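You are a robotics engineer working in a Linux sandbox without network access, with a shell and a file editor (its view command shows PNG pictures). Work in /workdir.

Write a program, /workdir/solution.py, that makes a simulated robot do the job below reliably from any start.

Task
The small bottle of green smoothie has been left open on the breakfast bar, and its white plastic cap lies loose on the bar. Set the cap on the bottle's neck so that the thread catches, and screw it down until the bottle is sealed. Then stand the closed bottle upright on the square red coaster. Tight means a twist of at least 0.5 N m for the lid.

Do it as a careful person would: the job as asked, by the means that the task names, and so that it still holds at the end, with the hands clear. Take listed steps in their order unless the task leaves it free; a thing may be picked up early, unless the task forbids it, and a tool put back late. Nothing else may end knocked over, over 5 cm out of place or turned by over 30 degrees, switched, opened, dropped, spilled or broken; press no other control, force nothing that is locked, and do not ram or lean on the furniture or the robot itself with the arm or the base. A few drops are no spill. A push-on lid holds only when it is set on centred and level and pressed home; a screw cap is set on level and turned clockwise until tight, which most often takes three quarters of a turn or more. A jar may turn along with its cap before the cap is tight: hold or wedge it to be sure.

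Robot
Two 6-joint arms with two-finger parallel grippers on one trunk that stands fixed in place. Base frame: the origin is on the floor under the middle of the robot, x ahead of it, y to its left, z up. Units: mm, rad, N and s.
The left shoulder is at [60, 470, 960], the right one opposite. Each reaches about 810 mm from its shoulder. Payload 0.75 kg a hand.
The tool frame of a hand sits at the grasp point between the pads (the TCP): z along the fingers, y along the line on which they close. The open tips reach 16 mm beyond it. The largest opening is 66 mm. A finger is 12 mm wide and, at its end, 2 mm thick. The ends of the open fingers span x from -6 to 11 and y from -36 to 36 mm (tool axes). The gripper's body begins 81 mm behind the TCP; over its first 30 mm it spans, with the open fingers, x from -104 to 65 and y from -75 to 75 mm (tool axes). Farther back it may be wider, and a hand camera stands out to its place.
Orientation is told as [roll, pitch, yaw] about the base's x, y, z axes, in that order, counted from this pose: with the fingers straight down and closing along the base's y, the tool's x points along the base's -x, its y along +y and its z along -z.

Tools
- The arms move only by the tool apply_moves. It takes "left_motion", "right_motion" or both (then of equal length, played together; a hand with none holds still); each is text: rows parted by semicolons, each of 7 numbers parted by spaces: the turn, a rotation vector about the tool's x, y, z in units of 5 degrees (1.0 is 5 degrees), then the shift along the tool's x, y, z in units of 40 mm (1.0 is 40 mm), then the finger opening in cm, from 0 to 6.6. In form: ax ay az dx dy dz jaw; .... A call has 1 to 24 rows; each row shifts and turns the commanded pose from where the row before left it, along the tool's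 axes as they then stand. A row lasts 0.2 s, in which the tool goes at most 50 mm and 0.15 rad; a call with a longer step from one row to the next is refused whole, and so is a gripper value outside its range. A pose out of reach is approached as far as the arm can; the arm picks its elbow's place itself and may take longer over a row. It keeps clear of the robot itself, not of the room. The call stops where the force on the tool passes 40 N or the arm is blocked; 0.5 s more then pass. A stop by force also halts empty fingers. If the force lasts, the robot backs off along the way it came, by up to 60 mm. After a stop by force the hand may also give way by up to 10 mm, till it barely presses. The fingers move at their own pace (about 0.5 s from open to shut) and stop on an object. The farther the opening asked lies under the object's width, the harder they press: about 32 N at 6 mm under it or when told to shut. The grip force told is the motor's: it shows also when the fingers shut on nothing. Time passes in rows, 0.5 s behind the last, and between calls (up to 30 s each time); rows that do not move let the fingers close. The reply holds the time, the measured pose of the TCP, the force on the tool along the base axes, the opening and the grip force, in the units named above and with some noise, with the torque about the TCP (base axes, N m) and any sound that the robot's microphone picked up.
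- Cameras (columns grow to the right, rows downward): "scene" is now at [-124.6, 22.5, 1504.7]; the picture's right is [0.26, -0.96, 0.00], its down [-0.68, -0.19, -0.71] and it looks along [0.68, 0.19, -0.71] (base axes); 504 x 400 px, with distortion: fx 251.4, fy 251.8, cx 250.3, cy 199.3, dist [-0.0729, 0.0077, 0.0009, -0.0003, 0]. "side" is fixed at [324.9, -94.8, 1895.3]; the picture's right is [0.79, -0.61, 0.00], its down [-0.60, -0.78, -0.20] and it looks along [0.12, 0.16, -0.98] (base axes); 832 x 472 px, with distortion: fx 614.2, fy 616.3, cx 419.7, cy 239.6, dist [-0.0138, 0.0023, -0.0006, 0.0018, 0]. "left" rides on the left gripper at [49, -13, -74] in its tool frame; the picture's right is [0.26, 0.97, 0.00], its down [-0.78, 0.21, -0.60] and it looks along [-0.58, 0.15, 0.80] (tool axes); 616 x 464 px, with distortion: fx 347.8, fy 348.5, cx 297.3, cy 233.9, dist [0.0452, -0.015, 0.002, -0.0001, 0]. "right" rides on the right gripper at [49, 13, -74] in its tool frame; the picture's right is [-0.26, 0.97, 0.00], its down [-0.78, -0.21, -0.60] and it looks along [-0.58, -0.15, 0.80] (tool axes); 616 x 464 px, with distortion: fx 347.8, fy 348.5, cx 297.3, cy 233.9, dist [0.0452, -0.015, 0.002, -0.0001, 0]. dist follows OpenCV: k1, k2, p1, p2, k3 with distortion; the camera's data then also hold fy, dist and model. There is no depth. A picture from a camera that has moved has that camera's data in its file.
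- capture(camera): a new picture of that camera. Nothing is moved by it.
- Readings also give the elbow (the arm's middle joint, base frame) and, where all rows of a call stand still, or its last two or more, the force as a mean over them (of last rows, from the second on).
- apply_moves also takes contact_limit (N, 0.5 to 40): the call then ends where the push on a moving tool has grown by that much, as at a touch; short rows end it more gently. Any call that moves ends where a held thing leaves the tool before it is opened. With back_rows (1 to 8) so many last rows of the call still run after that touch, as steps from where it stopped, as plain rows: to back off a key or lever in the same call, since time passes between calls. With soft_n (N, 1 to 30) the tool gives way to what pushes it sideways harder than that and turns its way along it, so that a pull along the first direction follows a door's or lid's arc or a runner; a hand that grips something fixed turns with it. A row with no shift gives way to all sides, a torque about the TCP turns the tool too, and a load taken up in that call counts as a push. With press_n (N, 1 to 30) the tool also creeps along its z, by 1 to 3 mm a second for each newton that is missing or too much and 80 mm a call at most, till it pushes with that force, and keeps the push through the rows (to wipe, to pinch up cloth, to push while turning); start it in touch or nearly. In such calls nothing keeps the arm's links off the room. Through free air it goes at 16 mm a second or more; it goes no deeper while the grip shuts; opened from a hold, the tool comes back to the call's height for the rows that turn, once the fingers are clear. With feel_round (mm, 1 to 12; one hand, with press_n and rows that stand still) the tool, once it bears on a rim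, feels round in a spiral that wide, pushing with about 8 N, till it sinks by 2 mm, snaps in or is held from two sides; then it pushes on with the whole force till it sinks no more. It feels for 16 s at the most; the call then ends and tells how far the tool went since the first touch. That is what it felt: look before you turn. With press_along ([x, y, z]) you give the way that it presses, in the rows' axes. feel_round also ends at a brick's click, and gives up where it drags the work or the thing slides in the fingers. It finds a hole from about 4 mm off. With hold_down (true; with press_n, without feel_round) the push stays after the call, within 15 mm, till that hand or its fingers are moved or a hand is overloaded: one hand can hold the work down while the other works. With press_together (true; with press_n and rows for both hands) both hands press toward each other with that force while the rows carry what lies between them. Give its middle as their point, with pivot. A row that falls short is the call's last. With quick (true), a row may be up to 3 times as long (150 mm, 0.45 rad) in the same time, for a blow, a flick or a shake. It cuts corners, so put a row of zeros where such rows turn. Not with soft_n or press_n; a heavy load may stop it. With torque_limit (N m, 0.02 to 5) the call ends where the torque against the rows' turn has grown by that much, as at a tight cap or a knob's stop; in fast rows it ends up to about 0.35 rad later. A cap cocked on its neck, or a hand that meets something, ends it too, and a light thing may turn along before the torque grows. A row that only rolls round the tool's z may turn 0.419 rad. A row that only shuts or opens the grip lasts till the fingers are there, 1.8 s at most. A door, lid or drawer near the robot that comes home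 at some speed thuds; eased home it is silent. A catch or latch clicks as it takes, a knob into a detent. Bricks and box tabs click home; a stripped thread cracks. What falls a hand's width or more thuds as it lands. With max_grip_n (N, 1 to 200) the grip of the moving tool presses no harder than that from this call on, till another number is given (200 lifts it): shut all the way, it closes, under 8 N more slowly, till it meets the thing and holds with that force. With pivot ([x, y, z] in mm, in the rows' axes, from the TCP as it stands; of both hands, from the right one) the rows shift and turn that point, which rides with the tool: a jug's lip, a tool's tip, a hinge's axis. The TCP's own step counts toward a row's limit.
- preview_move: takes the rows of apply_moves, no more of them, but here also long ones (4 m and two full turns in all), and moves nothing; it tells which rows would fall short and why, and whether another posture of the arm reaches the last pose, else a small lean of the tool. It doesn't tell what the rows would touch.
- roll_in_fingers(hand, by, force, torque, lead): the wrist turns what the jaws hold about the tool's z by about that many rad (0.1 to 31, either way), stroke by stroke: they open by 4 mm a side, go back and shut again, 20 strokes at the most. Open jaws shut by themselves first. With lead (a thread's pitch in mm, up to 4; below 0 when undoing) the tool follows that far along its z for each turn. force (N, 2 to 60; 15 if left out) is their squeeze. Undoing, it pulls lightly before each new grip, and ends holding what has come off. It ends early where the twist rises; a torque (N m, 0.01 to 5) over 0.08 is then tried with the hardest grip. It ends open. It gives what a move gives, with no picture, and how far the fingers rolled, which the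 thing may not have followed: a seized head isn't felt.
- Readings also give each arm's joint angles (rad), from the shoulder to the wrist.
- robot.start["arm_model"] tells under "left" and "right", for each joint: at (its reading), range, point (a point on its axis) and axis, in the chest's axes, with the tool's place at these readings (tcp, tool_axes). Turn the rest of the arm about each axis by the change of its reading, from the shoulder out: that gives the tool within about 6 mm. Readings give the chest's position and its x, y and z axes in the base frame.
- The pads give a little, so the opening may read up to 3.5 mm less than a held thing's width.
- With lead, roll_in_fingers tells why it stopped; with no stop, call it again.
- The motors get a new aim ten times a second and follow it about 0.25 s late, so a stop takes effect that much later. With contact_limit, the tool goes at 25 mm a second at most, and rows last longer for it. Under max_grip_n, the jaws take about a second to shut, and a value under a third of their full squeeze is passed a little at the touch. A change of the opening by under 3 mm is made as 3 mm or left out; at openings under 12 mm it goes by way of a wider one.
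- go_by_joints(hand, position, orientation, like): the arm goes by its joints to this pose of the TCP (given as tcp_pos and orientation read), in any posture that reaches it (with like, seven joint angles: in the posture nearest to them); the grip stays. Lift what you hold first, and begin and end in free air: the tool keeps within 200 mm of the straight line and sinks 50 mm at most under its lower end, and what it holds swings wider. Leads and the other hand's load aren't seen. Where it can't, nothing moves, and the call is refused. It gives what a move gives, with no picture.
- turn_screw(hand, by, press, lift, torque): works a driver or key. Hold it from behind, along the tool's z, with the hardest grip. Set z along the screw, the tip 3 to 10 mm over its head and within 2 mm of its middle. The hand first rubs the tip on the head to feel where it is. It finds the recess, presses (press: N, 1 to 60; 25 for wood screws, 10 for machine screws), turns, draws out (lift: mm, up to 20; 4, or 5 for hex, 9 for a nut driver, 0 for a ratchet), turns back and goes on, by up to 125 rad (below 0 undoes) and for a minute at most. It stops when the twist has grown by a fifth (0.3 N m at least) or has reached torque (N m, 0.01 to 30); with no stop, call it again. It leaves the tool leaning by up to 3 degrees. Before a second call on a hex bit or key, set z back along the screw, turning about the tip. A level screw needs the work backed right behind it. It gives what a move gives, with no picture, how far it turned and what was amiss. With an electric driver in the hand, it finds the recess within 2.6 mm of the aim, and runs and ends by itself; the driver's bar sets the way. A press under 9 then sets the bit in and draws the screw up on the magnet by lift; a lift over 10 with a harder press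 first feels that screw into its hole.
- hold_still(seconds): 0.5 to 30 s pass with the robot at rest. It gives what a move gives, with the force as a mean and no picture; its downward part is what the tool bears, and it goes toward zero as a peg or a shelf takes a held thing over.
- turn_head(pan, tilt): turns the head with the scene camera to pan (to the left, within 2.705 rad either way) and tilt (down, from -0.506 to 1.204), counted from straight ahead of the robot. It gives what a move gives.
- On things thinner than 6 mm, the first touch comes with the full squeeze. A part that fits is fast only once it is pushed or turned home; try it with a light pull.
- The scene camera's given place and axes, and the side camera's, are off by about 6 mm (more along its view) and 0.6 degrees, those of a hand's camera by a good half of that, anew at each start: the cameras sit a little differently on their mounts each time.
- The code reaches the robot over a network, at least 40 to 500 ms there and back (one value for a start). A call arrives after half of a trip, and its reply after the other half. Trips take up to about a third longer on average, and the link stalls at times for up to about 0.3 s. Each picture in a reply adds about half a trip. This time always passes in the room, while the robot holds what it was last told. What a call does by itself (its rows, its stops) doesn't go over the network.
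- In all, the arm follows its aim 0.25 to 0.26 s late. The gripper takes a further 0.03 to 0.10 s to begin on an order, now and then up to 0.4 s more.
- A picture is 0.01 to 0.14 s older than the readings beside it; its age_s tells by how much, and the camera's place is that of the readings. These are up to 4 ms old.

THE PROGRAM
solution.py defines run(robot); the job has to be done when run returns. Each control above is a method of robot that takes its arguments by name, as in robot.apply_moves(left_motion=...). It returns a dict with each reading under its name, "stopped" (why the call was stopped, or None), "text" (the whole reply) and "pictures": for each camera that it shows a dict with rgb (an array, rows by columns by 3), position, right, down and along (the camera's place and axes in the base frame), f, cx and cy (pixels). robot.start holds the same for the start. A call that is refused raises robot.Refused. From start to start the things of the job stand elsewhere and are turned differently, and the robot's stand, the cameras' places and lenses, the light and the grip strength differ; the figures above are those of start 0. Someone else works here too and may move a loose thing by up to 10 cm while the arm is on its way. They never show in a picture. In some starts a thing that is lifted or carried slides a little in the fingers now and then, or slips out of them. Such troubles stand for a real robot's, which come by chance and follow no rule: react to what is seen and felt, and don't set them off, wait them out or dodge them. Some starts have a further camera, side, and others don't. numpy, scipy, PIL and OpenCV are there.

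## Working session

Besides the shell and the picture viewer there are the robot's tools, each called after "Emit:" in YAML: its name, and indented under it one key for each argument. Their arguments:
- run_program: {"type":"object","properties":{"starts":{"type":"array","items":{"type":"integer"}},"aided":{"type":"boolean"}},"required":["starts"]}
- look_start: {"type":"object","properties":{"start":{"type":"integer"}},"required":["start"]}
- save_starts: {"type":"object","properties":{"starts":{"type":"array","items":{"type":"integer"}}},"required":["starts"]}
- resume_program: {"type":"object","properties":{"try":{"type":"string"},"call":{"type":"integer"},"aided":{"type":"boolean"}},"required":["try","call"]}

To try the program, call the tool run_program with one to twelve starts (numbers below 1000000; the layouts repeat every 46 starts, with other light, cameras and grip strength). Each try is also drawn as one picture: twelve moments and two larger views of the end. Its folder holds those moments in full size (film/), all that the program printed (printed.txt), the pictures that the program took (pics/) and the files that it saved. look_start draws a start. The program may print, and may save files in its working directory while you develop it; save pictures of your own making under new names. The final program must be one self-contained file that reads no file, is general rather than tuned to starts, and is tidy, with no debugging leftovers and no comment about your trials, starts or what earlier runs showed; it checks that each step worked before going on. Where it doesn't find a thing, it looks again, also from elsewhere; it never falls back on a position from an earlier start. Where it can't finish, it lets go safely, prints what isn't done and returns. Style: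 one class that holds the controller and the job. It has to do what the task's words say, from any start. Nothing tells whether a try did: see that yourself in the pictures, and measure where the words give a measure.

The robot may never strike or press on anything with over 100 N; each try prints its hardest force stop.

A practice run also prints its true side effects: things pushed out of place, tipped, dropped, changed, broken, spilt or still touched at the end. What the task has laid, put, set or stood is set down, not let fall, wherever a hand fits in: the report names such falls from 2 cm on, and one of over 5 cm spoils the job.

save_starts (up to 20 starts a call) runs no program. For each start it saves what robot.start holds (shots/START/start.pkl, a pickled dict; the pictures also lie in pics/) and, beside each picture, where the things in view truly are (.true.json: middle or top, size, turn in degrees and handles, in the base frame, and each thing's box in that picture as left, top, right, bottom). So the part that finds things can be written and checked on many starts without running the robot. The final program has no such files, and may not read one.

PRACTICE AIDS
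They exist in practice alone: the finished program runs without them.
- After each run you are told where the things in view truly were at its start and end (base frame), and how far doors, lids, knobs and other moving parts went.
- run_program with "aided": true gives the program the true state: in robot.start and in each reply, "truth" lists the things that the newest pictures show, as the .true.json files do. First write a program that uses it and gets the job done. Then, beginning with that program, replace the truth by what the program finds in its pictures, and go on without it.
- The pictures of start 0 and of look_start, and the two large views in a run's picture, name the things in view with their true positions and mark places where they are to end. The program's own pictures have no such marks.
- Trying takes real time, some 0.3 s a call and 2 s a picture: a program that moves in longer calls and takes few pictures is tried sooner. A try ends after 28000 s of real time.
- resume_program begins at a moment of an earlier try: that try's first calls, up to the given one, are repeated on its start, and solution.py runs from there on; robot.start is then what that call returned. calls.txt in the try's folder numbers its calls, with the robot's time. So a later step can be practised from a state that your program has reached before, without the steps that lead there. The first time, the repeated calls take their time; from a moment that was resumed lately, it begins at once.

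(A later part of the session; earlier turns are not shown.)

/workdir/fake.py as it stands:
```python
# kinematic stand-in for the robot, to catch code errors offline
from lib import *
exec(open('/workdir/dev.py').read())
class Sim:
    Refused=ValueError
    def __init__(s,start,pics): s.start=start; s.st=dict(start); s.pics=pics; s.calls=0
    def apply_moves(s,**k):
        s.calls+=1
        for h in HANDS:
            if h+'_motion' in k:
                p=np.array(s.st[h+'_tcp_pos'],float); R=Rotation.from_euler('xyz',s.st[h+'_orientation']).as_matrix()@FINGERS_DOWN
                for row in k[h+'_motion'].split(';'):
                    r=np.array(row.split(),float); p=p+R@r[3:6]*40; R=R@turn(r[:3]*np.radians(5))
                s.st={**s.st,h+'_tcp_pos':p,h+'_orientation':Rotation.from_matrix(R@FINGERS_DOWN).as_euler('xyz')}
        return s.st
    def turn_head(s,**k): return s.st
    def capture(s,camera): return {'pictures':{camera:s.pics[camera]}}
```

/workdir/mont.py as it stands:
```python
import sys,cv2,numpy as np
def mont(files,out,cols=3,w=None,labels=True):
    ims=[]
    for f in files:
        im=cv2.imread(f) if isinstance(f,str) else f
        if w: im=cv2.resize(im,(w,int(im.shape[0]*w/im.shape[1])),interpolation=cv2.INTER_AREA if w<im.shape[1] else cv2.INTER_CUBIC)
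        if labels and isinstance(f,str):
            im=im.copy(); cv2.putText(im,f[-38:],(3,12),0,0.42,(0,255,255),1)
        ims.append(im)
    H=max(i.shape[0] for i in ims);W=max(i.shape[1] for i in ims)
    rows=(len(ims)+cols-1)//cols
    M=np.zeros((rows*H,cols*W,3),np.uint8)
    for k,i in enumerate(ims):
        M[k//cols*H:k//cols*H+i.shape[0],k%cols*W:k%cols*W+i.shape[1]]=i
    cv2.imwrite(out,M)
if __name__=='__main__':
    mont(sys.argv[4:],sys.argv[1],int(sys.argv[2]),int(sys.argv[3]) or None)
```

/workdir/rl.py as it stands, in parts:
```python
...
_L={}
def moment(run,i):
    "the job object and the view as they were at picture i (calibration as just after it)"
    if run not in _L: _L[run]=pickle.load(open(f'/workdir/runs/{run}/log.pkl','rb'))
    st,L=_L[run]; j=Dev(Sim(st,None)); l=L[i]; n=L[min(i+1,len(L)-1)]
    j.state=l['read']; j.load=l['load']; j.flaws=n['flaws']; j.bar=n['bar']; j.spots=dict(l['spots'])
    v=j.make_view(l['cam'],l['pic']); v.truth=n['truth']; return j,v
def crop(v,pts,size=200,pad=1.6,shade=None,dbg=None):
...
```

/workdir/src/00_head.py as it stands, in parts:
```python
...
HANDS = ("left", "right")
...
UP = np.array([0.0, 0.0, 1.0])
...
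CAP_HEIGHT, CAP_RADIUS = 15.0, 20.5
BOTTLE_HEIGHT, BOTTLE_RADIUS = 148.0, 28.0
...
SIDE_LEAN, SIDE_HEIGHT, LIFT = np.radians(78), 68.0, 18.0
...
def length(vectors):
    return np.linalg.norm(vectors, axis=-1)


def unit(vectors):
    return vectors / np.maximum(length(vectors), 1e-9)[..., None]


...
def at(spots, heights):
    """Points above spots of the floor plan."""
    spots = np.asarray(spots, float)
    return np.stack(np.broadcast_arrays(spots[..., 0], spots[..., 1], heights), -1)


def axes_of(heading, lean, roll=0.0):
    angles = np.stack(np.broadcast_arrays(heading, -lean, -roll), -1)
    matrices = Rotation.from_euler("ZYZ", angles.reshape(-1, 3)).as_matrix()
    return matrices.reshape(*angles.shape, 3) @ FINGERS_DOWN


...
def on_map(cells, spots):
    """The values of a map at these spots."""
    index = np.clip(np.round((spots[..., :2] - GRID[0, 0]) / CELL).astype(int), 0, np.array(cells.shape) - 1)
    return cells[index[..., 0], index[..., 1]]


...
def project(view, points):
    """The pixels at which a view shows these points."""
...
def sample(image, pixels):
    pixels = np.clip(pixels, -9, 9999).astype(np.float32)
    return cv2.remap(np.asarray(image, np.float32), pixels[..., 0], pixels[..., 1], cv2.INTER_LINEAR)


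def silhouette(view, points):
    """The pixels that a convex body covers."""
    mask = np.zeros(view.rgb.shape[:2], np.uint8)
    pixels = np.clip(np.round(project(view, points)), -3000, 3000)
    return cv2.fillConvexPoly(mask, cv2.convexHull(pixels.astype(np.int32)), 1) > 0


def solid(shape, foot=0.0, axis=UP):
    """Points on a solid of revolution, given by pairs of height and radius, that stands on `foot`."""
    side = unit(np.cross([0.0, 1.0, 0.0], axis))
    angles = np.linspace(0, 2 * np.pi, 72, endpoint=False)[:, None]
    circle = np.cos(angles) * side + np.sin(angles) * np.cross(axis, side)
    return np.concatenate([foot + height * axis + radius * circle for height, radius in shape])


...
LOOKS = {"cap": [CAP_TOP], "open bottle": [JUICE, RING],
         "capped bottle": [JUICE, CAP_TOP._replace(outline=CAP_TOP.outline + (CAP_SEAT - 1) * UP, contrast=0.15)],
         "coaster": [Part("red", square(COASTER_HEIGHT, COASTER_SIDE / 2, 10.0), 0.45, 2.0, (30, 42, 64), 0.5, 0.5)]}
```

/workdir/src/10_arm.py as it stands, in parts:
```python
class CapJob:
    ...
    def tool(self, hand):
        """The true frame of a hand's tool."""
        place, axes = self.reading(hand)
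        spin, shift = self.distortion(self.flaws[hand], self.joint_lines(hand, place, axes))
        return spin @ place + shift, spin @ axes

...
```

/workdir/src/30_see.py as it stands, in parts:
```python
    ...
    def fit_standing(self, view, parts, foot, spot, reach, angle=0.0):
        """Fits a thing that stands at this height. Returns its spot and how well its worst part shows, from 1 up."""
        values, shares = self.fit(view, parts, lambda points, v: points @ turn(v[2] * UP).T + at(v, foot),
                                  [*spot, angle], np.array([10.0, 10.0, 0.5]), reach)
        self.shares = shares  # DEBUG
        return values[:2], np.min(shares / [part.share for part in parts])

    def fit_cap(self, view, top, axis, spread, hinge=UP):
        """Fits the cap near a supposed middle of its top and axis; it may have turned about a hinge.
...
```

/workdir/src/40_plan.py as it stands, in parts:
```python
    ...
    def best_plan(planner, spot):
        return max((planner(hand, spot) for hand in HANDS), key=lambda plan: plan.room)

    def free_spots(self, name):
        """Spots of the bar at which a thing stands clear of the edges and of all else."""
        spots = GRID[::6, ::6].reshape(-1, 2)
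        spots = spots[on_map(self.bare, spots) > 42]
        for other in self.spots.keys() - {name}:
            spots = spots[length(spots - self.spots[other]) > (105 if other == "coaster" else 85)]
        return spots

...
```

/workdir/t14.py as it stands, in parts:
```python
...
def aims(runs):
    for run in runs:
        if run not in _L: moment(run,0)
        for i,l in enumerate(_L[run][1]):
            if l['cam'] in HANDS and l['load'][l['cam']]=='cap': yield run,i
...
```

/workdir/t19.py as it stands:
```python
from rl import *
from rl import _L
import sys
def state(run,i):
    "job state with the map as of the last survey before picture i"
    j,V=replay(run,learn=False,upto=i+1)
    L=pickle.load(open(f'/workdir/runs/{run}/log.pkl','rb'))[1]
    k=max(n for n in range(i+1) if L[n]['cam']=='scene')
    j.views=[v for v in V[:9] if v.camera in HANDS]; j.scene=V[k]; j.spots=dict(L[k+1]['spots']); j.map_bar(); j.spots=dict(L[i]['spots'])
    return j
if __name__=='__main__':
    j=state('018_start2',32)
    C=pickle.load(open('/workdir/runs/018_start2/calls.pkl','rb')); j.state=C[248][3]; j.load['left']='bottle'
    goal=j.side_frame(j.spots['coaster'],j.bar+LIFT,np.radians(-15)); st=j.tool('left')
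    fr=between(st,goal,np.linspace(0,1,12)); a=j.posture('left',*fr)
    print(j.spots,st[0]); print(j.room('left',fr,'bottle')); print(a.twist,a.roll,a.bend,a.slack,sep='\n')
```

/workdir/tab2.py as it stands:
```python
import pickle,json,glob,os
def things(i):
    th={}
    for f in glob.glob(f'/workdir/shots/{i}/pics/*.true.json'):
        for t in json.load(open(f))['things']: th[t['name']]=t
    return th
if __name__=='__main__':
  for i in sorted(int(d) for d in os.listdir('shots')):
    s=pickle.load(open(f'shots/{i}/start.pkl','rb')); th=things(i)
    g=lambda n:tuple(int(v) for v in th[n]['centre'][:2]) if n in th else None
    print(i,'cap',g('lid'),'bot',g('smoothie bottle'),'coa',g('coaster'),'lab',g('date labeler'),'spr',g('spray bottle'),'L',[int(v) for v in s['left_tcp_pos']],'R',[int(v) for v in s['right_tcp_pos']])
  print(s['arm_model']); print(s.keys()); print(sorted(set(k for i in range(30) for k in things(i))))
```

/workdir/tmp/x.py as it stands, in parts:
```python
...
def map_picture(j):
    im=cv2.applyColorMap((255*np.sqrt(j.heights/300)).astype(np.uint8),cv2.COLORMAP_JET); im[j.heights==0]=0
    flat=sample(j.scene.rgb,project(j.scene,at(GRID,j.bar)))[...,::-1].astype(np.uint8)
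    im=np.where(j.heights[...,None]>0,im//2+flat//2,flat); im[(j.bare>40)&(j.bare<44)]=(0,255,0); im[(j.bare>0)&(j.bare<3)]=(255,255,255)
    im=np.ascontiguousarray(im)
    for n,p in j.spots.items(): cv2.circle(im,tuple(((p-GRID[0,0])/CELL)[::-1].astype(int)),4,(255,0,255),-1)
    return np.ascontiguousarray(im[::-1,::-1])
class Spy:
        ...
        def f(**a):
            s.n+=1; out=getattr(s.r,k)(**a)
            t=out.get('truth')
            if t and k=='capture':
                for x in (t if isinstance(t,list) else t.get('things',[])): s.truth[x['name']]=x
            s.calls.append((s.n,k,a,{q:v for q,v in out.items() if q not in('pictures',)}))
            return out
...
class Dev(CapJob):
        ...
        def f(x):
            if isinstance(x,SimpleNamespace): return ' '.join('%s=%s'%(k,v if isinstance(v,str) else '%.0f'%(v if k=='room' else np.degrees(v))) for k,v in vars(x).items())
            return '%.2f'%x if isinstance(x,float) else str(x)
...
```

```bash
cd /workdir && cat t14.py | head -20; cat > t23.py <<'EOF'
from t14 import *
from rl import _L
runs=['015_start0','016_start0','017_start0']+['018_start%d'%k for k in (1,2,4,5)]+['020_start%d'%k for k in (3,4,6,7,8)]
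D=[]
for run,i in aims(runs):
    if run=='020_start8' and i>16: continue
    j,v=moment(run,i); h=v.camera
    C=pickle.load(open(f'/workdir/runs/{run}/calls.pkl','rb')); c=_L[run][1][i]['call']
    T={x['name']:x for x in C[c-1][3]['truth']}
    if 'lid' not in T or 'smoothie bottle' not in T: continue
    p,R=j.tool(h)
    if np.degrees(np.arccos(-R[2,2]))>27: continue
    hidden,v.hidden=v.hidden,np.zeros_like(v.hidden)
    top,ax,_=j.fit_cap(v,p+R@[-1,0,7],UP,(4,4,4,.15),R[:,1])
    if length(ax-UP)<0.045: ax=UP
    top,_,sh=j.fit_cap(v,top,ax,(4,4,4,.001))
    v.hidden=hidden|silhouette(v,solid([(1,CAP_RADIUS+1),(-CAP_HEIGHT-1,CAP_RADIUS+1)],top,ax))
    l=np.array(T['lid']['centre']); b=np.array(T['smoothie bottle']['centre'])
    true=(top-7.5*ax-(l-b))[:2]
    D.append((run,i,j,v,top,true))
if __name__=='__main__':
    ims=[]
    for run,i,j,v,top,true in D:
        ahead=unit(true-v.place[:2]); side=ahead[::-1]*[-1,1]
        out=[]
        for d in (-5,-2.5,0,2.5,5):
            s,q=j.fit_standing(v,LOOKS['open bottle'],j.bar,true+d*ahead,3.0)
            out.append('%4.1f %4.1f (%.2f %.2f)'%((s-true)@ahead,(s-true)@side,*j.shares))
        print(run,i,' | '.join(out))
        j.fit_standing(v,LOOKS['open bottle'],j.bar,true,3.0)
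        ims.append(crop(v,solid([(134,21),(90,27)],at(true,j.bar)),300,1.15,dbg=v.dbg))
    mont(ims[-10:],'tmp/m.png',5)
EOF
python3 t23.py
```

```text
from rl import *
import os
def aims(runs):
    for run in runs:
        if run not in _L: moment(run,0)
        for i,l in enumerate(_L[run][1]):
            if l['cam'] in HANDS and l['load'][l['cam']]=='cap': yield run,i
from rl import _L
if __name__=='__main__':
    ims=[]
    for run,i in (('018_start1',17),('018_start2',17),('018_start4',18),('018_start5',17),('018_start3',13),('018_start6',16)):
        j,v=moment(run,i); v.hidden[:]=False; ims.append(crop(v,None,616)[76:540])
    mont(ims,'tmp/m.png',3)
015_start0 21 -4.2 -0.2 (0.65 0.77) | -4.3 -0.1 (0.65 0.69) |  0.7  0.3 (0.70 0.83) |  0.7  0.2 (0.72 0.81) |  5.5  0.3 (0.57 0.35)
016_start0 17 -4.8 -0.0 (0.64 0.76) |  0.2  0.3 (0.66 0.72) |  0.3  0.4 (0.65 0.69) |  0.3  0.4 (0.67 0.71) |  1.8  0.0 (0.70 0.64)
016_start0 18 -5.1  0.5 (0.58 0.68) |  0.1 -0.2 (0.74 0.85) |  0.1 -0.2 (0.75 0.85) |  0.1 -0.2 (0.74 0.90) |  5.3  0.2 (0.47 0.37)
017_start0 17 -5.6 -0.8 (0.60 0.70) | -0.5 -0.4 (0.70 0.78) | -0.5 -0.4 (0.72 0.76) | -0.4 -0.3 (0.72 0.77) |  4.3 -0.1 (0.49 0.35)
017_start0 18 -6.3 -0.4 (0.76 0.70) | -0.2 -0.1 (0.69 0.85) | -0.2 -0.1 (0.70 0.84) | -0.2 -0.1 (0.70 0.85) |  4.9  0.1 (0.37 0.36)
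018_start1 16 -4.5  1.1 (0.84 0.57) |  0.5  1.1 (0.86 0.94) |  0.6  1.1 (0.86 0.94) |  0.6  1.1 (0.82 0.93) |  7.2  0.9 (0.71 0.83)
018_start1 17 -5.6  1.0 (0.67 0.65) |  0.7  1.0 (0.92 0.94) |  0.7  1.0 (0.93 0.97) |  0.7  1.0 (0.90 0.97) |  0.7  1.0 (0.92 0.95)
018_start2 16 -3.2 -0.6 (0.73 0.56) | -3.2 -0.6 (0.75 0.58) |  0.6 -0.5 (0.80 0.76) |  0.6 -0.5 (0.83 0.76) |  5.4  1.6 (0.61 0.42)
018_start2 17 -4.0  0.5 (0.74 0.56) | -4.0  0.5 (0.75 0.54) |  0.4 -0.1 (0.88 0.76) |  0.5 -0.1 (0.90 0.78) |  1.9 -0.2 (0.88 0.61)
018_start4 17 -3.0  0.1 (0.74 0.70) | -3.1  0.1 (0.79 0.71) | -0.3  0.4 (0.83 0.83) | -0.3  0.4 (0.80 0.79) |  5.4 -0.7 (0.65 0.43)
018_start4 18 -3.8  0.6 (0.86 0.62) | -0.2  0.5 (0.92 0.89) | -0.2  0.5 (0.82 0.83) | -0.2  0.5 (0.84 0.87) |  4.4  0.7 (0.59 0.32)
018_start5 16 -5.4  0.5 (0.86 0.53) | -0.7  0.2 (0.86 0.75) | -0.7  0.3 (0.84 0.75) |  1.1  0.2 (0.85 0.76) |  5.5 -0.1 (0.58 0.74)
018_start5 17 -5.7  0.6 (0.75 0.61) | -0.0  0.5 (0.90 0.83) | -0.0  0.5 (0.88 0.83) | -0.0  0.5 (0.85 0.83) |  6.6 -0.5 (0.46 0.69)
020_start3 28 -5.2  0.2 (0.77 0.53) | -1.0  0.4 (0.86 0.79) | -1.0  0.5 (0.73 0.81) | -0.9  0.4 (0.75 0.79) |  4.4 -0.5 (0.80 0.52)
020_start3 29 -7.0 -0.4 (0.58 0.45) | -1.0 -0.4 (0.93 0.83) | -0.9 -0.4 (0.91 0.82) | -0.8 -0.5 (0.96 0.80) |  5.3 -1.4 (0.77 0.48)
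020_start4 23 -2.2  0.1 (0.71 0.74) |  0.2  0.3 (0.81 0.85) |  0.2  0.4 (0.88 0.90) |  0.3  0.4 (0.86 0.89) |  4.5  0.8 (0.80 0.34)
020_start4 24 -4.3  0.8 (0.78 0.52) | -0.0  0.1 (0.78 0.80) | -0.0  0.1 (0.78 0.80) | -0.0  0.1 (0.80 0.80) |  5.6  1.5 (0.64 0.41)
020_start6 24 -3.3 -0.3 (0.73 0.64) |  0.1 -0.3 (0.85 0.85) |  0.1 -0.3 (0.76 0.87) |  0.1 -0.3 (0.85 0.83) |  5.0 -0.1 (0.80 0.62)
020_start6 25 -6.7  0.5 (0.62 0.51) | -0.7 -0.0 (0.83 0.83) | -0.7 -0.0 (0.88 0.83) |  1.3 -0.3 (0.86 0.68) |  4.4  0.2 (0.71 0.58)
020_start6 26 -6.6  0.3 (0.56 0.57) | -0.5 -0.1 (0.91 0.88) | -0.5 -0.1 (0.88 0.88) |  1.5 -0.3 (0.89 0.69) |  4.8  0.1 (0.62 0.59)
020_start6 27 -6.9  0.3 (0.51 0.60) | -0.6 -0.3 (0.80 0.87) | -0.6 -0.3 (0.91 0.86) |  1.4 -0.6 (0.87 0.66) |  4.6  0.0 (0.62 0.57)
020_start6 28 -6.2  0.5 (0.63 0.52) | -0.0 -0.0 (0.88 0.90) | -0.0 -0.0 (0.90 0.89) | -0.0 -0.0 (0.86 0.89) |  5.1  0.3 (0.63 0.55)
020_start6 29 -6.6  0.4 (0.55 0.55) | -0.8 -0.1 (0.93 0.88) | -0.8 -0.1 (0.88 0.89) |  1.1 -0.3 (0.88 0.72) |  4.3  0.1 (0.67 0.59)
020_start6 30 -6.8  0.2 (0.58 0.56) | -0.8 -0.3 (0.81 0.86) | -0.8 -0.3 (0.88 0.87) |  1.2 -0.5 (0.86 0.69) |  6.2 -0.5 (0.65 0.66)
020_start6 31 -6.3  0.5 (0.53 0.51) | -0.1 -0.1 (0.90 0.85) | -0.1 -0.1 (0.93 0.86) | -0.0 -0.1 (0.84 0.86) |  5.1  0.1 (0.66 0.54)
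020_start6 32 -6.0  1.1 (0.59 0.49) |  0.2  0.6 (0.78 0.88) |  0.2  0.6 (0.86 0.89) |  0.2  0.6 (0.80 0.89) |  2.5 -0.0 (0.82 0.63)
020_start6 33 -5.8  1.1 (0.62 0.50) |  0.3  0.7 (0.90 0.88) |  0.3  0.7 (0.88 0.85) |  0.3  0.7 (0.90 0.86) |  2.4  0.4 (0.81 0.76)
020_start6 34 -5.9  0.3 (0.50 0.52) |  0.2 -0.3 (0.85 0.90) |  0.3 -0.2 (0.85 0.88) |  0.2 -0.3 (0.85 0.89) |  5.4 -0.1 (0.65 0.61)
020_start6 39 -2.0 -0.0 (0.81 0.68) | -0.2  0.5 (0.82 0.81) | -0.2  0.5 (0.85 0.84) |  1.6  0.2 (0.78 0.81) |  4.6  0.7 (0.77 0.58)
020_start6 40 -6.2  0.6 (0.61 0.51) |  0.0  0.2 (0.93 0.88) |  0.0  0.1 (0.93 0.86) |  0.0  0.1 (0.91 0.86) |  5.2  0.4 (0.73 0.53)
020_start6 41 -6.8  0.8 (0.69 0.55) | -0.5  0.1 (0.91 0.88) | -0.5  0.1 (0.96 0.91) |  1.5 -0.1 (0.92 0.65) |  4.7  0.3 (0.71 0.51)
020_start6 42 -6.5  0.9 (0.68 0.52) | -0.3  0.5 (0.89 0.86) | -0.3  0.5 (0.89 0.86) |  1.6  0.3 (0.89 0.68) |  4.8  0.7 (0.67 0.50)
020_start6 43 -5.7  0.9 (0.54 0.56) |  0.4  0.5 (0.91 0.91) |  0.5  0.5 (0.88 0.85) |  0.5  0.5 (0.76 0.88) |  2.6  0.1 (0.81 0.76)
020_start7 21 -5.1  0.3 (0.75 0.63) | -0.3  0.4 (0.84 0.89) | -0.3  0.3 (0.90 0.85) | -0.3  0.4 (0.84 0.90) |  6.0  0.3 (0.69 0.77)
020_start7 22 -5.8 -0.3 (0.78 0.54) | -0.6  0.1 (0.95 0.92) | -0.6  0.1 (0.95 0.91) | -0.6  0.1 (0.93 0.92) |  6.2 -0.1 (0.64 0.76)
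020_start8 13 -3.3  0.0 (0.47 0.60) | -3.3  0.0 (0.50 0.58) |  1.1 -0.2 (0.88 0.84) |  1.5 -0.6 (0.84 0.63) |  2.6  0.0 (0.70 0.72)
020_start8 14 -4.3 -0.5 (0.60 0.66) | -4.2 -0.6 (0.54 0.67) |  0.8 -0.6 (0.84 0.87) |  0.9 -0.7 (0.89 0.82) |  2.6 -0.6 (0.78 0.58)
020_start8 15 -4.2  0.0 (0.58 0.66) | -4.3  0.1 (0.58 0.66) |  1.0 -0.2 (0.87 0.87) |  1.0 -0.2 (0.89 0.85) |  2.8 -0.2 (0.87 0.68)
020_start8 16 -4.4  0.3 (0.57 0.67) | -4.5  0.4 (0.56 0.65) |  0.9 -0.1 (0.89 0.85) |  0.9 -0.1 (0.88 0.83) |  1.2 -0.5 (0.88 0.65)
```

View /workdir/tmp/m.png

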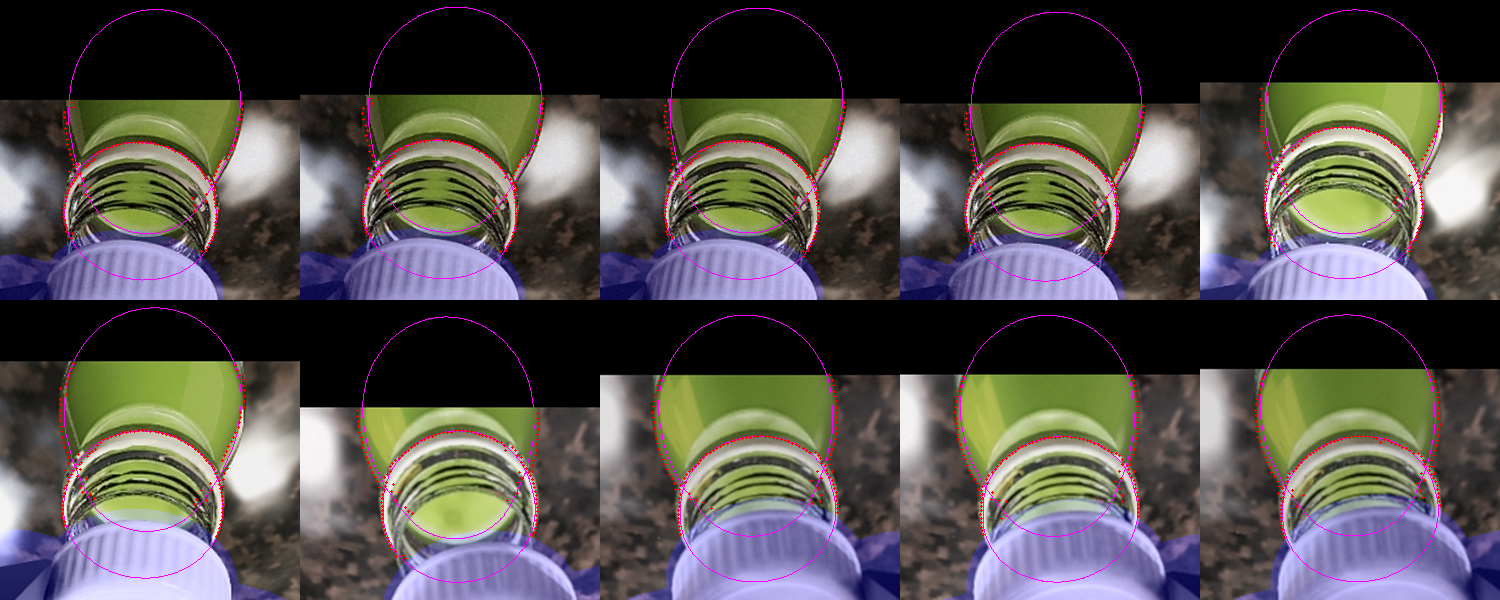

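```bash
cd /workdir && cat > t24.py <<'EOF'
from rl import *
from rl import _L
def patch(v):
    grey=np.log(v.rgb.sum(axis=2)+30)
    return cv2.GaussianBlur(grey,(0,0),2)-cv2.GaussianBlur(grey,(0,0),8)
ims=[]
for run in ['020_start%d'%k for k in (1,3,4,6,7)]:
    moment(run,0); L=_L[run][1]; prev=None; first=None; out=[]
    C=pickle.load(open(f'/workdir/runs/{run}/calls.pkl','rb'))
    for i,l in enumerate(L):
        if l['cam'] in HANDS and l['load'][l['cam']]=='bottle':
            j,v=moment(run,i); p,R=j.tool(v.camera)
            T={x['name']:x for x in C[l['call']-1][3]['truth']}; b=T.get('smoothie bottle')
            mask=silhouette(v,solid([(-55,20),(-10,20)],p))&~v.hidden
            pa=patch(v)
            if prev is None: first=pa; m0=mask
            c=lambda a,b:np.corrcoef(a[m0],b[m0])[0,1]
            out.append('%d:%.2f/%.2f(%.0f,%s)'%(i,1 if prev is None else c(prev,pa),c(first,pa),p[2]-b['centre'][2] if b else -99,b and b['tilt']))
            if prev is None or (run=='020_start1' and i in (34,20)):
                v.hidden=~m0; ims.append(crop(v,None,400)[50:350])
            prev=pa
        else:
            if out: print(run,' '.join(out))
            prev=None; out=[]
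mont(ims[:12],'tmp/m.png',4)
EOF
python3 t24.py
```

```text
020_start1 13:1.00/1.00(-6,0) 14:0.97/0.97(-7,0) 15:0.99/0.96(-6,0) 16:0.99/0.95(-6,0) 17:0.99/0.95(-6,0) 18:0.98/0.95(-6,0) 19:0.97/0.94(-6,0) 20:0.99/0.94(-6,0)
020_start1 33:1.00/1.00(-5,0) 34:-0.06/-0.06(15,0) 35:0.09/-0.07(20,2) 36:0.39/0.10(20,2) 37:0.10/-0.06(20,3) 38:-0.07/0.02(2,20) 39:0.00/0.03(3,27) 40:-0.22/-0.03(3,26)
020_start3 13:1.00/1.00(-7,0) 14:0.99/0.99(-7,0) 15:0.99/0.98(-7,0) 16:0.99/0.97(-8,0) 17:0.99/0.98(-7,0) 18:0.99/0.98(-8,0) 19:0.99/0.98(-8,0) 20:0.99/0.97(-8,0) 21:0.98/0.96(-8,0) 22:0.97/0.95(-8,0) 23:0.95/0.96(-8,0) 24:0.99/0.96(-9,0)
020_start3 34:1.00/1.00(-6,0) 35:1.00/1.00(-6,0) 36:0.99/0.99(-6,0) 37:0.99/0.98(-5,0) 38:1.00/0.98(-5,0) 39:0.99/0.97(-5,0) 40:1.00/0.97(-5,0)
020_start4 13:1.00/1.00(-6,0) 14:0.89/0.89(-7,0) 15:0.99/0.88(-6,1) 16:0.30/0.15(-5,1) 17:0.99/0.17(-5,1) 18:1.00/0.18(-5,1) 19:1.00/0.17(-5,1)
020_start4 35:1.00/1.00(-4,0) 36:0.95/0.95(-4,0) 37:0.95/0.90(-3,1) 38:0.11/0.07(1,1) 39:0.98/0.08(1,1) 40:0.97/0.08(0,1) 41:0.97/0.08(1,1) 42:0.98/0.08(1,1) 43:0.99/0.08(1,1)
020_start4 51:1.00/1.00(-5,0) 52:0.97/0.97(-6,0)
020_start6 15:1.00/1.00(-6,0) 16:0.94/0.94(-6,0) 17:1.00/0.94(-6,0) 18:0.99/0.93(-5,0) 19:0.99/0.93(-5,1) 20:1.00/0.93(-5,1)
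020_start6 48:1.00/1.00(-6,0) 49:0.99/0.99(-6,0) 50:0.99/0.98(-7,0) 51:0.99/0.97(-6,0) 52:0.99/0.97(-6,0) 53:0.99/0.97(-7,0) 54:1.00/0.97(-6,0)
020_start6 64:1.00/1.00(-6,0) 65:0.99/0.99(-7,0) 66:1.00/0.99(-7,0) 67:1.00/0.98(-7,0) 68:1.00/0.98(-7,0) 69:0.99/0.98(-7,0) 70:0.99/0.97(-7,0) 71:0.99/0.97(-6,0) 72:1.00/0.97(-7,1)
020_start6 81:1.00/1.00(-6,0) 82:1.00/1.00(-6,0)
020_start6 90:1.00/1.00(-7,0) 91:0.99/0.99(-6,0)
020_start7 13:1.00/1.00(-5,0) 14:0.96/0.96(-5,0) 15:0.96/0.92(-5,0) 16:0.96/0.89(-5,0) 17:1.00/0.89(-5,0)
020_start7 33:1.00/1.00(-5,0) 34:0.95/0.95(-5,1) 35:0.57/0.53(-4,1) 36:0.40/0.32(-5,0) 37:0.98/0.31(-4,0) 38:0.97/0.31(-4,0) 39:0.98/0.32(-4,0) 40:1.00/0.32(-4,0)
```

View /workdir/tmp/m.png

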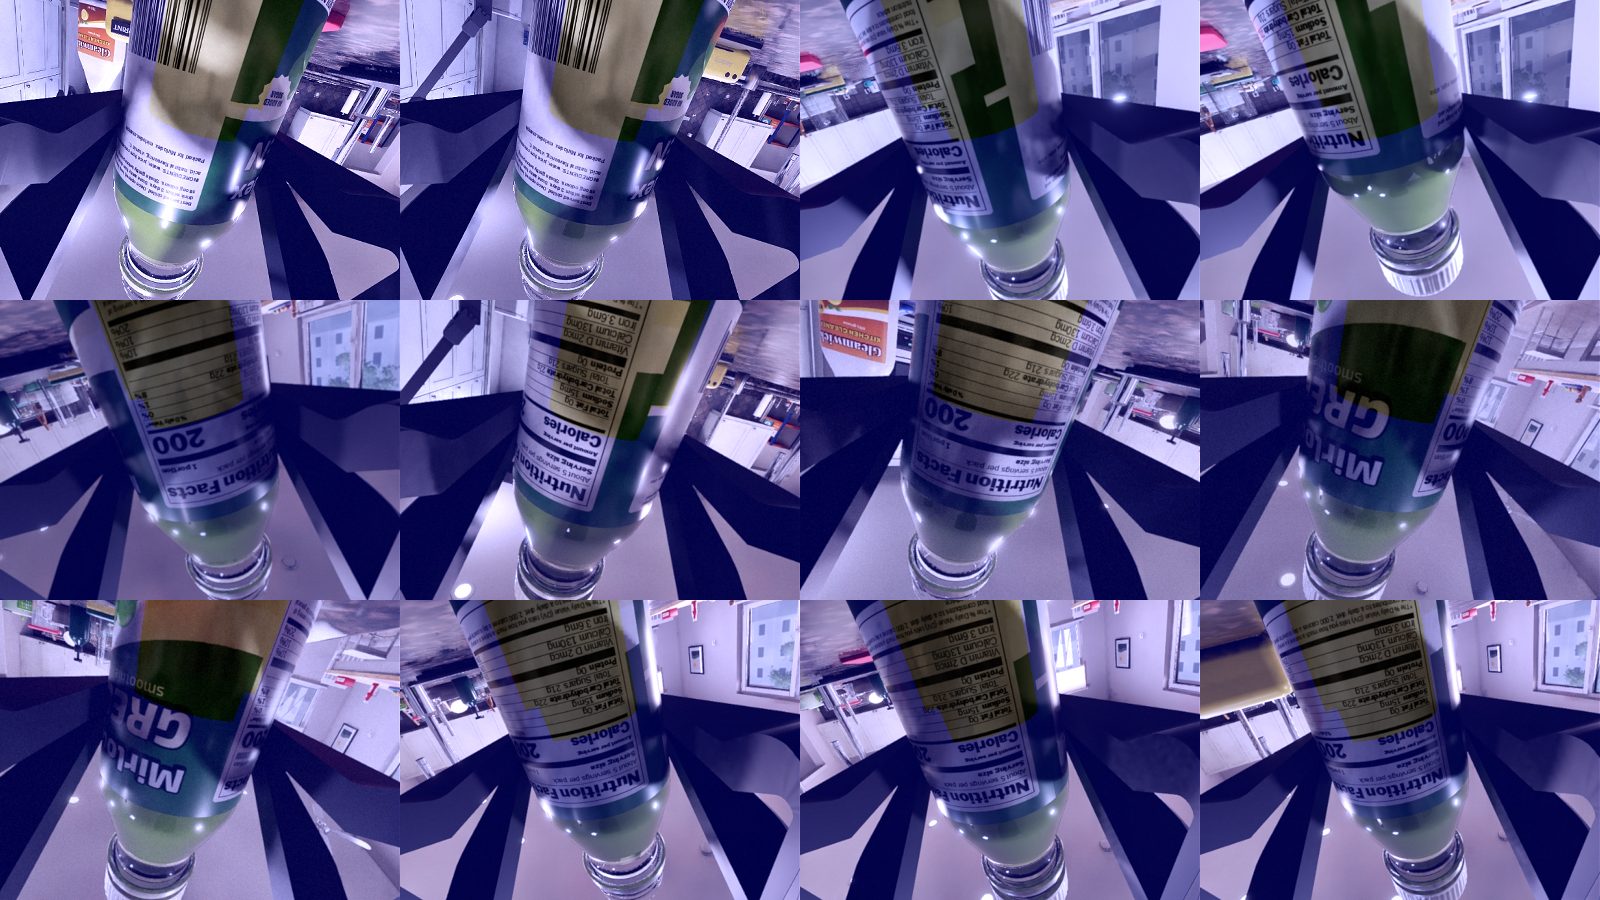

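```bash
cd /workdir && cat > t24.py <<'EOF'
from rl import *
from rl import _L
def label(j,v):
    place,axes=j.tool(v.camera)
    rises,angles=np.meshgrid(np.arange(-42,16,0.5),np.radians(np.arange(-42,42)),indexing='ij')
    local=np.stack([-BOTTLE_RADIUS*np.cos(angles),BOTTLE_RADIUS*np.sin(angles),rises],-1)@axes_of(0.0,SIDE_LEAN)
    grey=np.log(sample(cv2.GaussianBlur(v.rgb.sum(axis=2),(0,0),1.5),project(v,place+local@axes.T))+30)
    return cv2.GaussianBlur(grey,(0,0),1)-cv2.GaussianBlur(grey,(0,0),5)
def slide(a,b):
    m=cv2.matchTemplate(b,a[48:-8,10:-10],cv2.TM_CCOEFF_NORMED); r,c=np.unravel_index(m.argmax(),m.shape)
    return (48-r)/2,c-10,m.max()
ims=[]
for run in ['020_start%d'%k for k in (1,3,4,6,7)]:
    moment(run,0); L=_L[run][1]; prev=None; first=None; out=[]
    C=pickle.load(open(f'/workdir/runs/{run}/calls.pkl','rb'))
    for i,l in enumerate(L):
        if l['cam'] in HANDS and l['load'][l['cam']]=='bottle':
            j,v=moment(run,i); p,R=j.tool(v.camera)
            T={x['name']:x for x in C[l['call']-1][3]['truth']}; b=T.get('smoothie bottle')
            pa=label(j,v)
            if prev is None: first=pa; z0=p[2]-b['centre'][2]
            out.append('%d:%.1f,%d,%.2f(%.0f,%s)'%(i,*slide(first,pa),p[2]-b['centre'][2]-z0 if b else -99,b and b['tilt']))
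            if prev is None or (run=='020_start1' and i in (34,35,38)):
                ims.append(cv2.resize(np.dstack([np.clip(128+300*pa[::-1],0,255).astype(np.uint8)]*3),None,fx=1.5,fy=1.5))
            prev=pa
        else:
            if out: print(run,' '.join(out))
            prev=None; out=[]
mont(ims,'tmp/m.png',9)
EOF
python3 t24.py
```

```text
020_start1 13:0.0,0,1.00(0,0) 14:-0.5,1,0.91(-0,0) 15:-0.5,1,0.84(0,0) 16:-0.5,0,0.85(0,0) 17:-0.5,0,0.89(0,0) 18:-0.5,0,0.89(0,0) 19:0.0,0,0.89(1,0) 20:-0.5,0,0.88(1,0)
020_start1 33:0.0,0,1.00(0,0) 34:20.5,3,0.89(19,0) 35:17.0,6,0.51(25,2) 36:16.0,7,0.48(24,2) 37:24.0,7,0.59(24,3) 38:2.0,-2,0.24(6,20) 39:9.0,-2,0.33(8,27) 40:9.5,-4,0.32(8,26)
020_start3 13:0.0,0,1.00(0,0) 14:0.0,2,0.95(-0,0) 15:0.0,1,0.95(-0,0) 16:-0.5,1,0.95(-1,0) 17:0.0,2,0.95(-0,0) 18:-0.5,1,0.95(-1,0) 19:-0.5,1,0.95(-1,0) 20:0.0,2,0.93(-1,0) 21:-0.5,1,0.94(-2,0) 22:0.0,2,0.92(-1,0) 23:0.0,2,0.88(-2,0) 24:0.0,2,0.89(-2,0)
020_start3 34:0.0,0,1.00(0,0) 35:0.0,1,0.96(-1,0) 36:0.0,1,0.97(-0,0) 37:0.0,2,0.94(0,0) 38:0.5,1,0.92(1,0) 39:-0.5,1,0.91(0,0) 40:0.5,0,0.90(0,0)
020_start4 13:0.0,0,1.00(0,0) 14:0.0,0,0.98(-0,0) 15:0.0,-1,0.96(1,1) 16:-0.5,1,0.84(2,1) 17:0.0,0,0.83(1,1) 18:-0.5,1,0.80(2,1) 19:0.0,1,0.83(2,1)
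020_start4 35:0.0,0,1.00(0,0) 36:0.0,0,0.99(-0,0) 37:0.0,0,0.96(0,1) 38:3.0,2,0.83(4,1) 39:3.0,2,0.85(4,1) 40:3.0,2,0.85(4,1) 41:3.0,2,0.85(4,1) 42:3.5,3,0.85(5,1) 43:3.0,2,0.84(4,1)
020_start4 51:0.0,0,1.00(0,0) 52:0.0,0,0.98(-1,0)
020_start6 15:0.0,0,1.00(0,0) 16:0.0,1,0.98(-1,0) 17:0.0,0,0.96(0,0) 18:0.5,0,0.98(1,0) 19:0.5,1,0.94(0,1) 20:0.0,0,0.97(1,1)
020_start6 48:0.0,0,1.00(0,0) 49:0.0,0,0.97(0,0) 50:0.0,0,0.97(-0,0) 51:0.0,0,0.96(0,0) 52:0.0,0,0.97(0,0) 53:0.0,0,0.97(-0,0) 54:0.0,1,0.95(-0,0)
020_start6 64:0.0,0,1.00(0,0) 65:0.0,-1,0.97(-0,0) 66:0.0,0,0.96(-0,0) 67:0.0,-1,0.99(-0,0) 68:0.0,0,0.98(-0,0) 69:0.0,-1,0.97(-1,0) 70:0.0,-1,0.96(-0,0) 71:-0.5,0,0.93(-0,0) 72:0.0,0,0.94(-0,1)
020_start6 81:0.0,0,1.00(0,0) 82:-0.5,0,0.97(0,0)
020_start6 90:0.0,0,1.00(0,0) 91:0.0,0,0.98(0,0)
020_start7 13:0.0,0,1.00(0,0) 14:0.0,1,0.97(0,0) 15:0.0,0,0.98(-0,0) 16:0.0,1,0.95(0,0) 17:0.5,1,0.96(0,0)
020_start7 33:0.0,0,1.00(0,0) 34:0.5,0,0.95(0,1) 35:0.0,3,0.89(1,1) 36:-0.5,7,0.74(1,0) 37:-0.5,7,0.75(1,0) 38:0.0,7,0.72(1,0) 39:-0.5,7,0.75(1,0) 40:-0.5,7,0.74(1,0)
```

View /workdir/tmp/m.png

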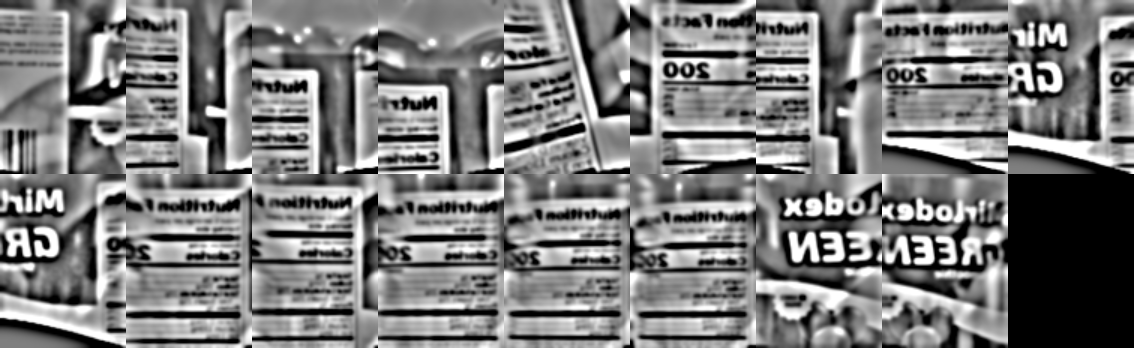

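```bash
cd /workdir && grep -n -E "SETBACK|note|map|carry|turn" runs/020_start8/say.txt | cut -c1-150 | tail -32; cat > t25.py <<'EOF'
from t19 import *
run='020_start8'
L=pickle.load(open(f'/workdir/runs/{run}/log.pkl','rb'))[1]
print([(i,l['cam']) for i,l in enumerate(L)][20:])
j=state(run,len(L)-1)
print(j.spots,j.capped)
sp=j.free_spots('bottle'); reach=np.min([length(sp-j.shoulder[h][:2]) for h in HANDS],0); both=np.max([length(sp-j.shoulder[h][:2]) for h in HANDS],0)
print(j.shoulder,len(sp),((both<740)&(reach<480)).sum())
for s in sp[(both<740)&(reach<480)][::3]:
    print(s,'%.0f'%on_map(j.bare,s),*['%s %.0f'%(p.hand if hasattr(p,'hand') else '',p.room) for p in (j.best_plan(j.turn_plan,s),j.best_plan(j.carry_plan,s))])
cv2.imwrite('tmp/m.png',cv2.resize(map_picture(j),None,fx=2,fy=2))
EOF
python3 t25.py
```

```text
1:c4 p0 8s note scene bottle [ 481.25 -223.15]  err [6.25 0.85]
2:c4 p0 8s note scene coaster [ 682.03 -146.49]  err [-0.97  4.51]
3:c4 p0 8s note scene cap [431.8  -36.27]  
4:c4 p0 8s map shift [0. 0. 0.] bar 915.0
15:c23 p9 48s note scene bottle [ 464.59 -227.18]  err [-10.41  -3.18]
16:c23 p9 48s note scene coaster [ 665.53 -152.14]  err [-17.47  -1.14]
17:c23 p9 48s note scene cap [416.58 -41.8 ]  err [-13.42  -1.8 ]
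18:c23 p9 48s map shift [-11.07  -5.75   0.  ] bar 919.3
21:c25 p10 64s note right bottle [ 469.18 -228.68]  err [-5.82 -4.68]
23:c27 p11 68s note right cap [428.99 -45.06]  err [-1.01 -5.06]
157:c183 p23 270s SETBACK the cap doesn't go onto the neck
160:c187 p24 277s note scene bottle [ 468.43 -228.67]  err [-6.57 -4.67]
161:c187 p24 277s note scene coaster [ 669.53 -152.81]  err [-13.47  -1.81]
162:c187 p24 277s map shift [-11.07  -5.75   0.  ] bar 916.3
176:c204 p25 306s note right bottle [ 472.38 -230.07]  err [-2.62 -6.07]
178:c206 p26 311s note right cap [ 296.   -344.85]  err [-5.   -3.85]
222:c260 p31 387s note right bottle [ 473.19 -227.38] capped err [-0.81 -4.38]
223:c260 p31 387s SETBACK there is no spot at which the hands can work on the bottle
225:c262 p32 394s note scene bottle [ 468.04 -228.28] capped err [-5.96 -5.28]
226:c262 p32 394s note scene coaster [ 672.41 -152.49] capped err [-10.59  -1.49]
227:c262 p32 394s map shift [-11.07  -5.75   0.  ] bar 914.3
228:c262 p32 394s SETBACK there is no spot at which the hands can work on the bottle
229:c263 p33 394s note scene bottle [ 467.87 -228.29] capped err [-6.13 -5.29]
230:c263 p33 394s note scene coaster [ 672.06 -152.86] capped err [-10.94  -1.86]
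231:c263 p33 394s map shift [-11.07  -5.75   0.  ] bar 914.3
232:c263 p33 394s SETBACK there is no spot at which the hands can work on the bottle
[(20, 'right'), (21, 'right'), (22, 'right'), (23, 'right'), (24, 'scene'), (25, 'right'), (26, 'right'), (27, 'right'), (28, 'right'), (29, 'right'), (30, 'right'), (31, 'right'), (32, 'scene'), (33, 'scene')]Traceback (most recent call last):
  File "/workdir/t25.py", line 5, in <module>
    j=state(run,len(L)-1)
  File "/workdir/t19.py", line 9, in state
    j.views=[v for v in V[:9] if v.camera in HANDS]; j.scene=V[k]; j.spots=dict(L[k+1]['spots']); j.map_bar(); j.spots=dict(L[i]['spots'])
                                                                                ~^^^^^
IndexError: list index out of range
```

```bash
cd /workdir && sed -i 's/j=state(run,len(L)-1)/j=state(run,len(L)-2)/; s/^print(j.spots,j.capped)/j.spots.pop("cap",None); j.capped=True; print(j.spots,j.capped)/' t25.py && python3 t25.py
```

```text
[(20, 'right'), (21, 'right'), (22, 'right'), (23, 'right'), (24, 'scene'), (25, 'right'), (26, 'right'), (27, 'right'), (28, 'right'), (29, 'right'), (30, 'right'), (31, 'right'), (32, 'scene'), (33, 'scene')]
{'bottle': array([ 473.19, -227.38]), 'coaster': array([ 669.53, -152.81])} True
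{'left': array([ 60. , 470. , 959.9]), 'right': array([  60. , -470. ,  959.9])} 1006 15
[ 340. -210.] 42 right -26 right 2
[ 385. -180.] 46 right -5 right -13
[ 385. -135.] 50 right 1 right -30
[ 400. -165.] 58 right 5 right -16
[ 415. -165.] 73 right 0 right -15
```

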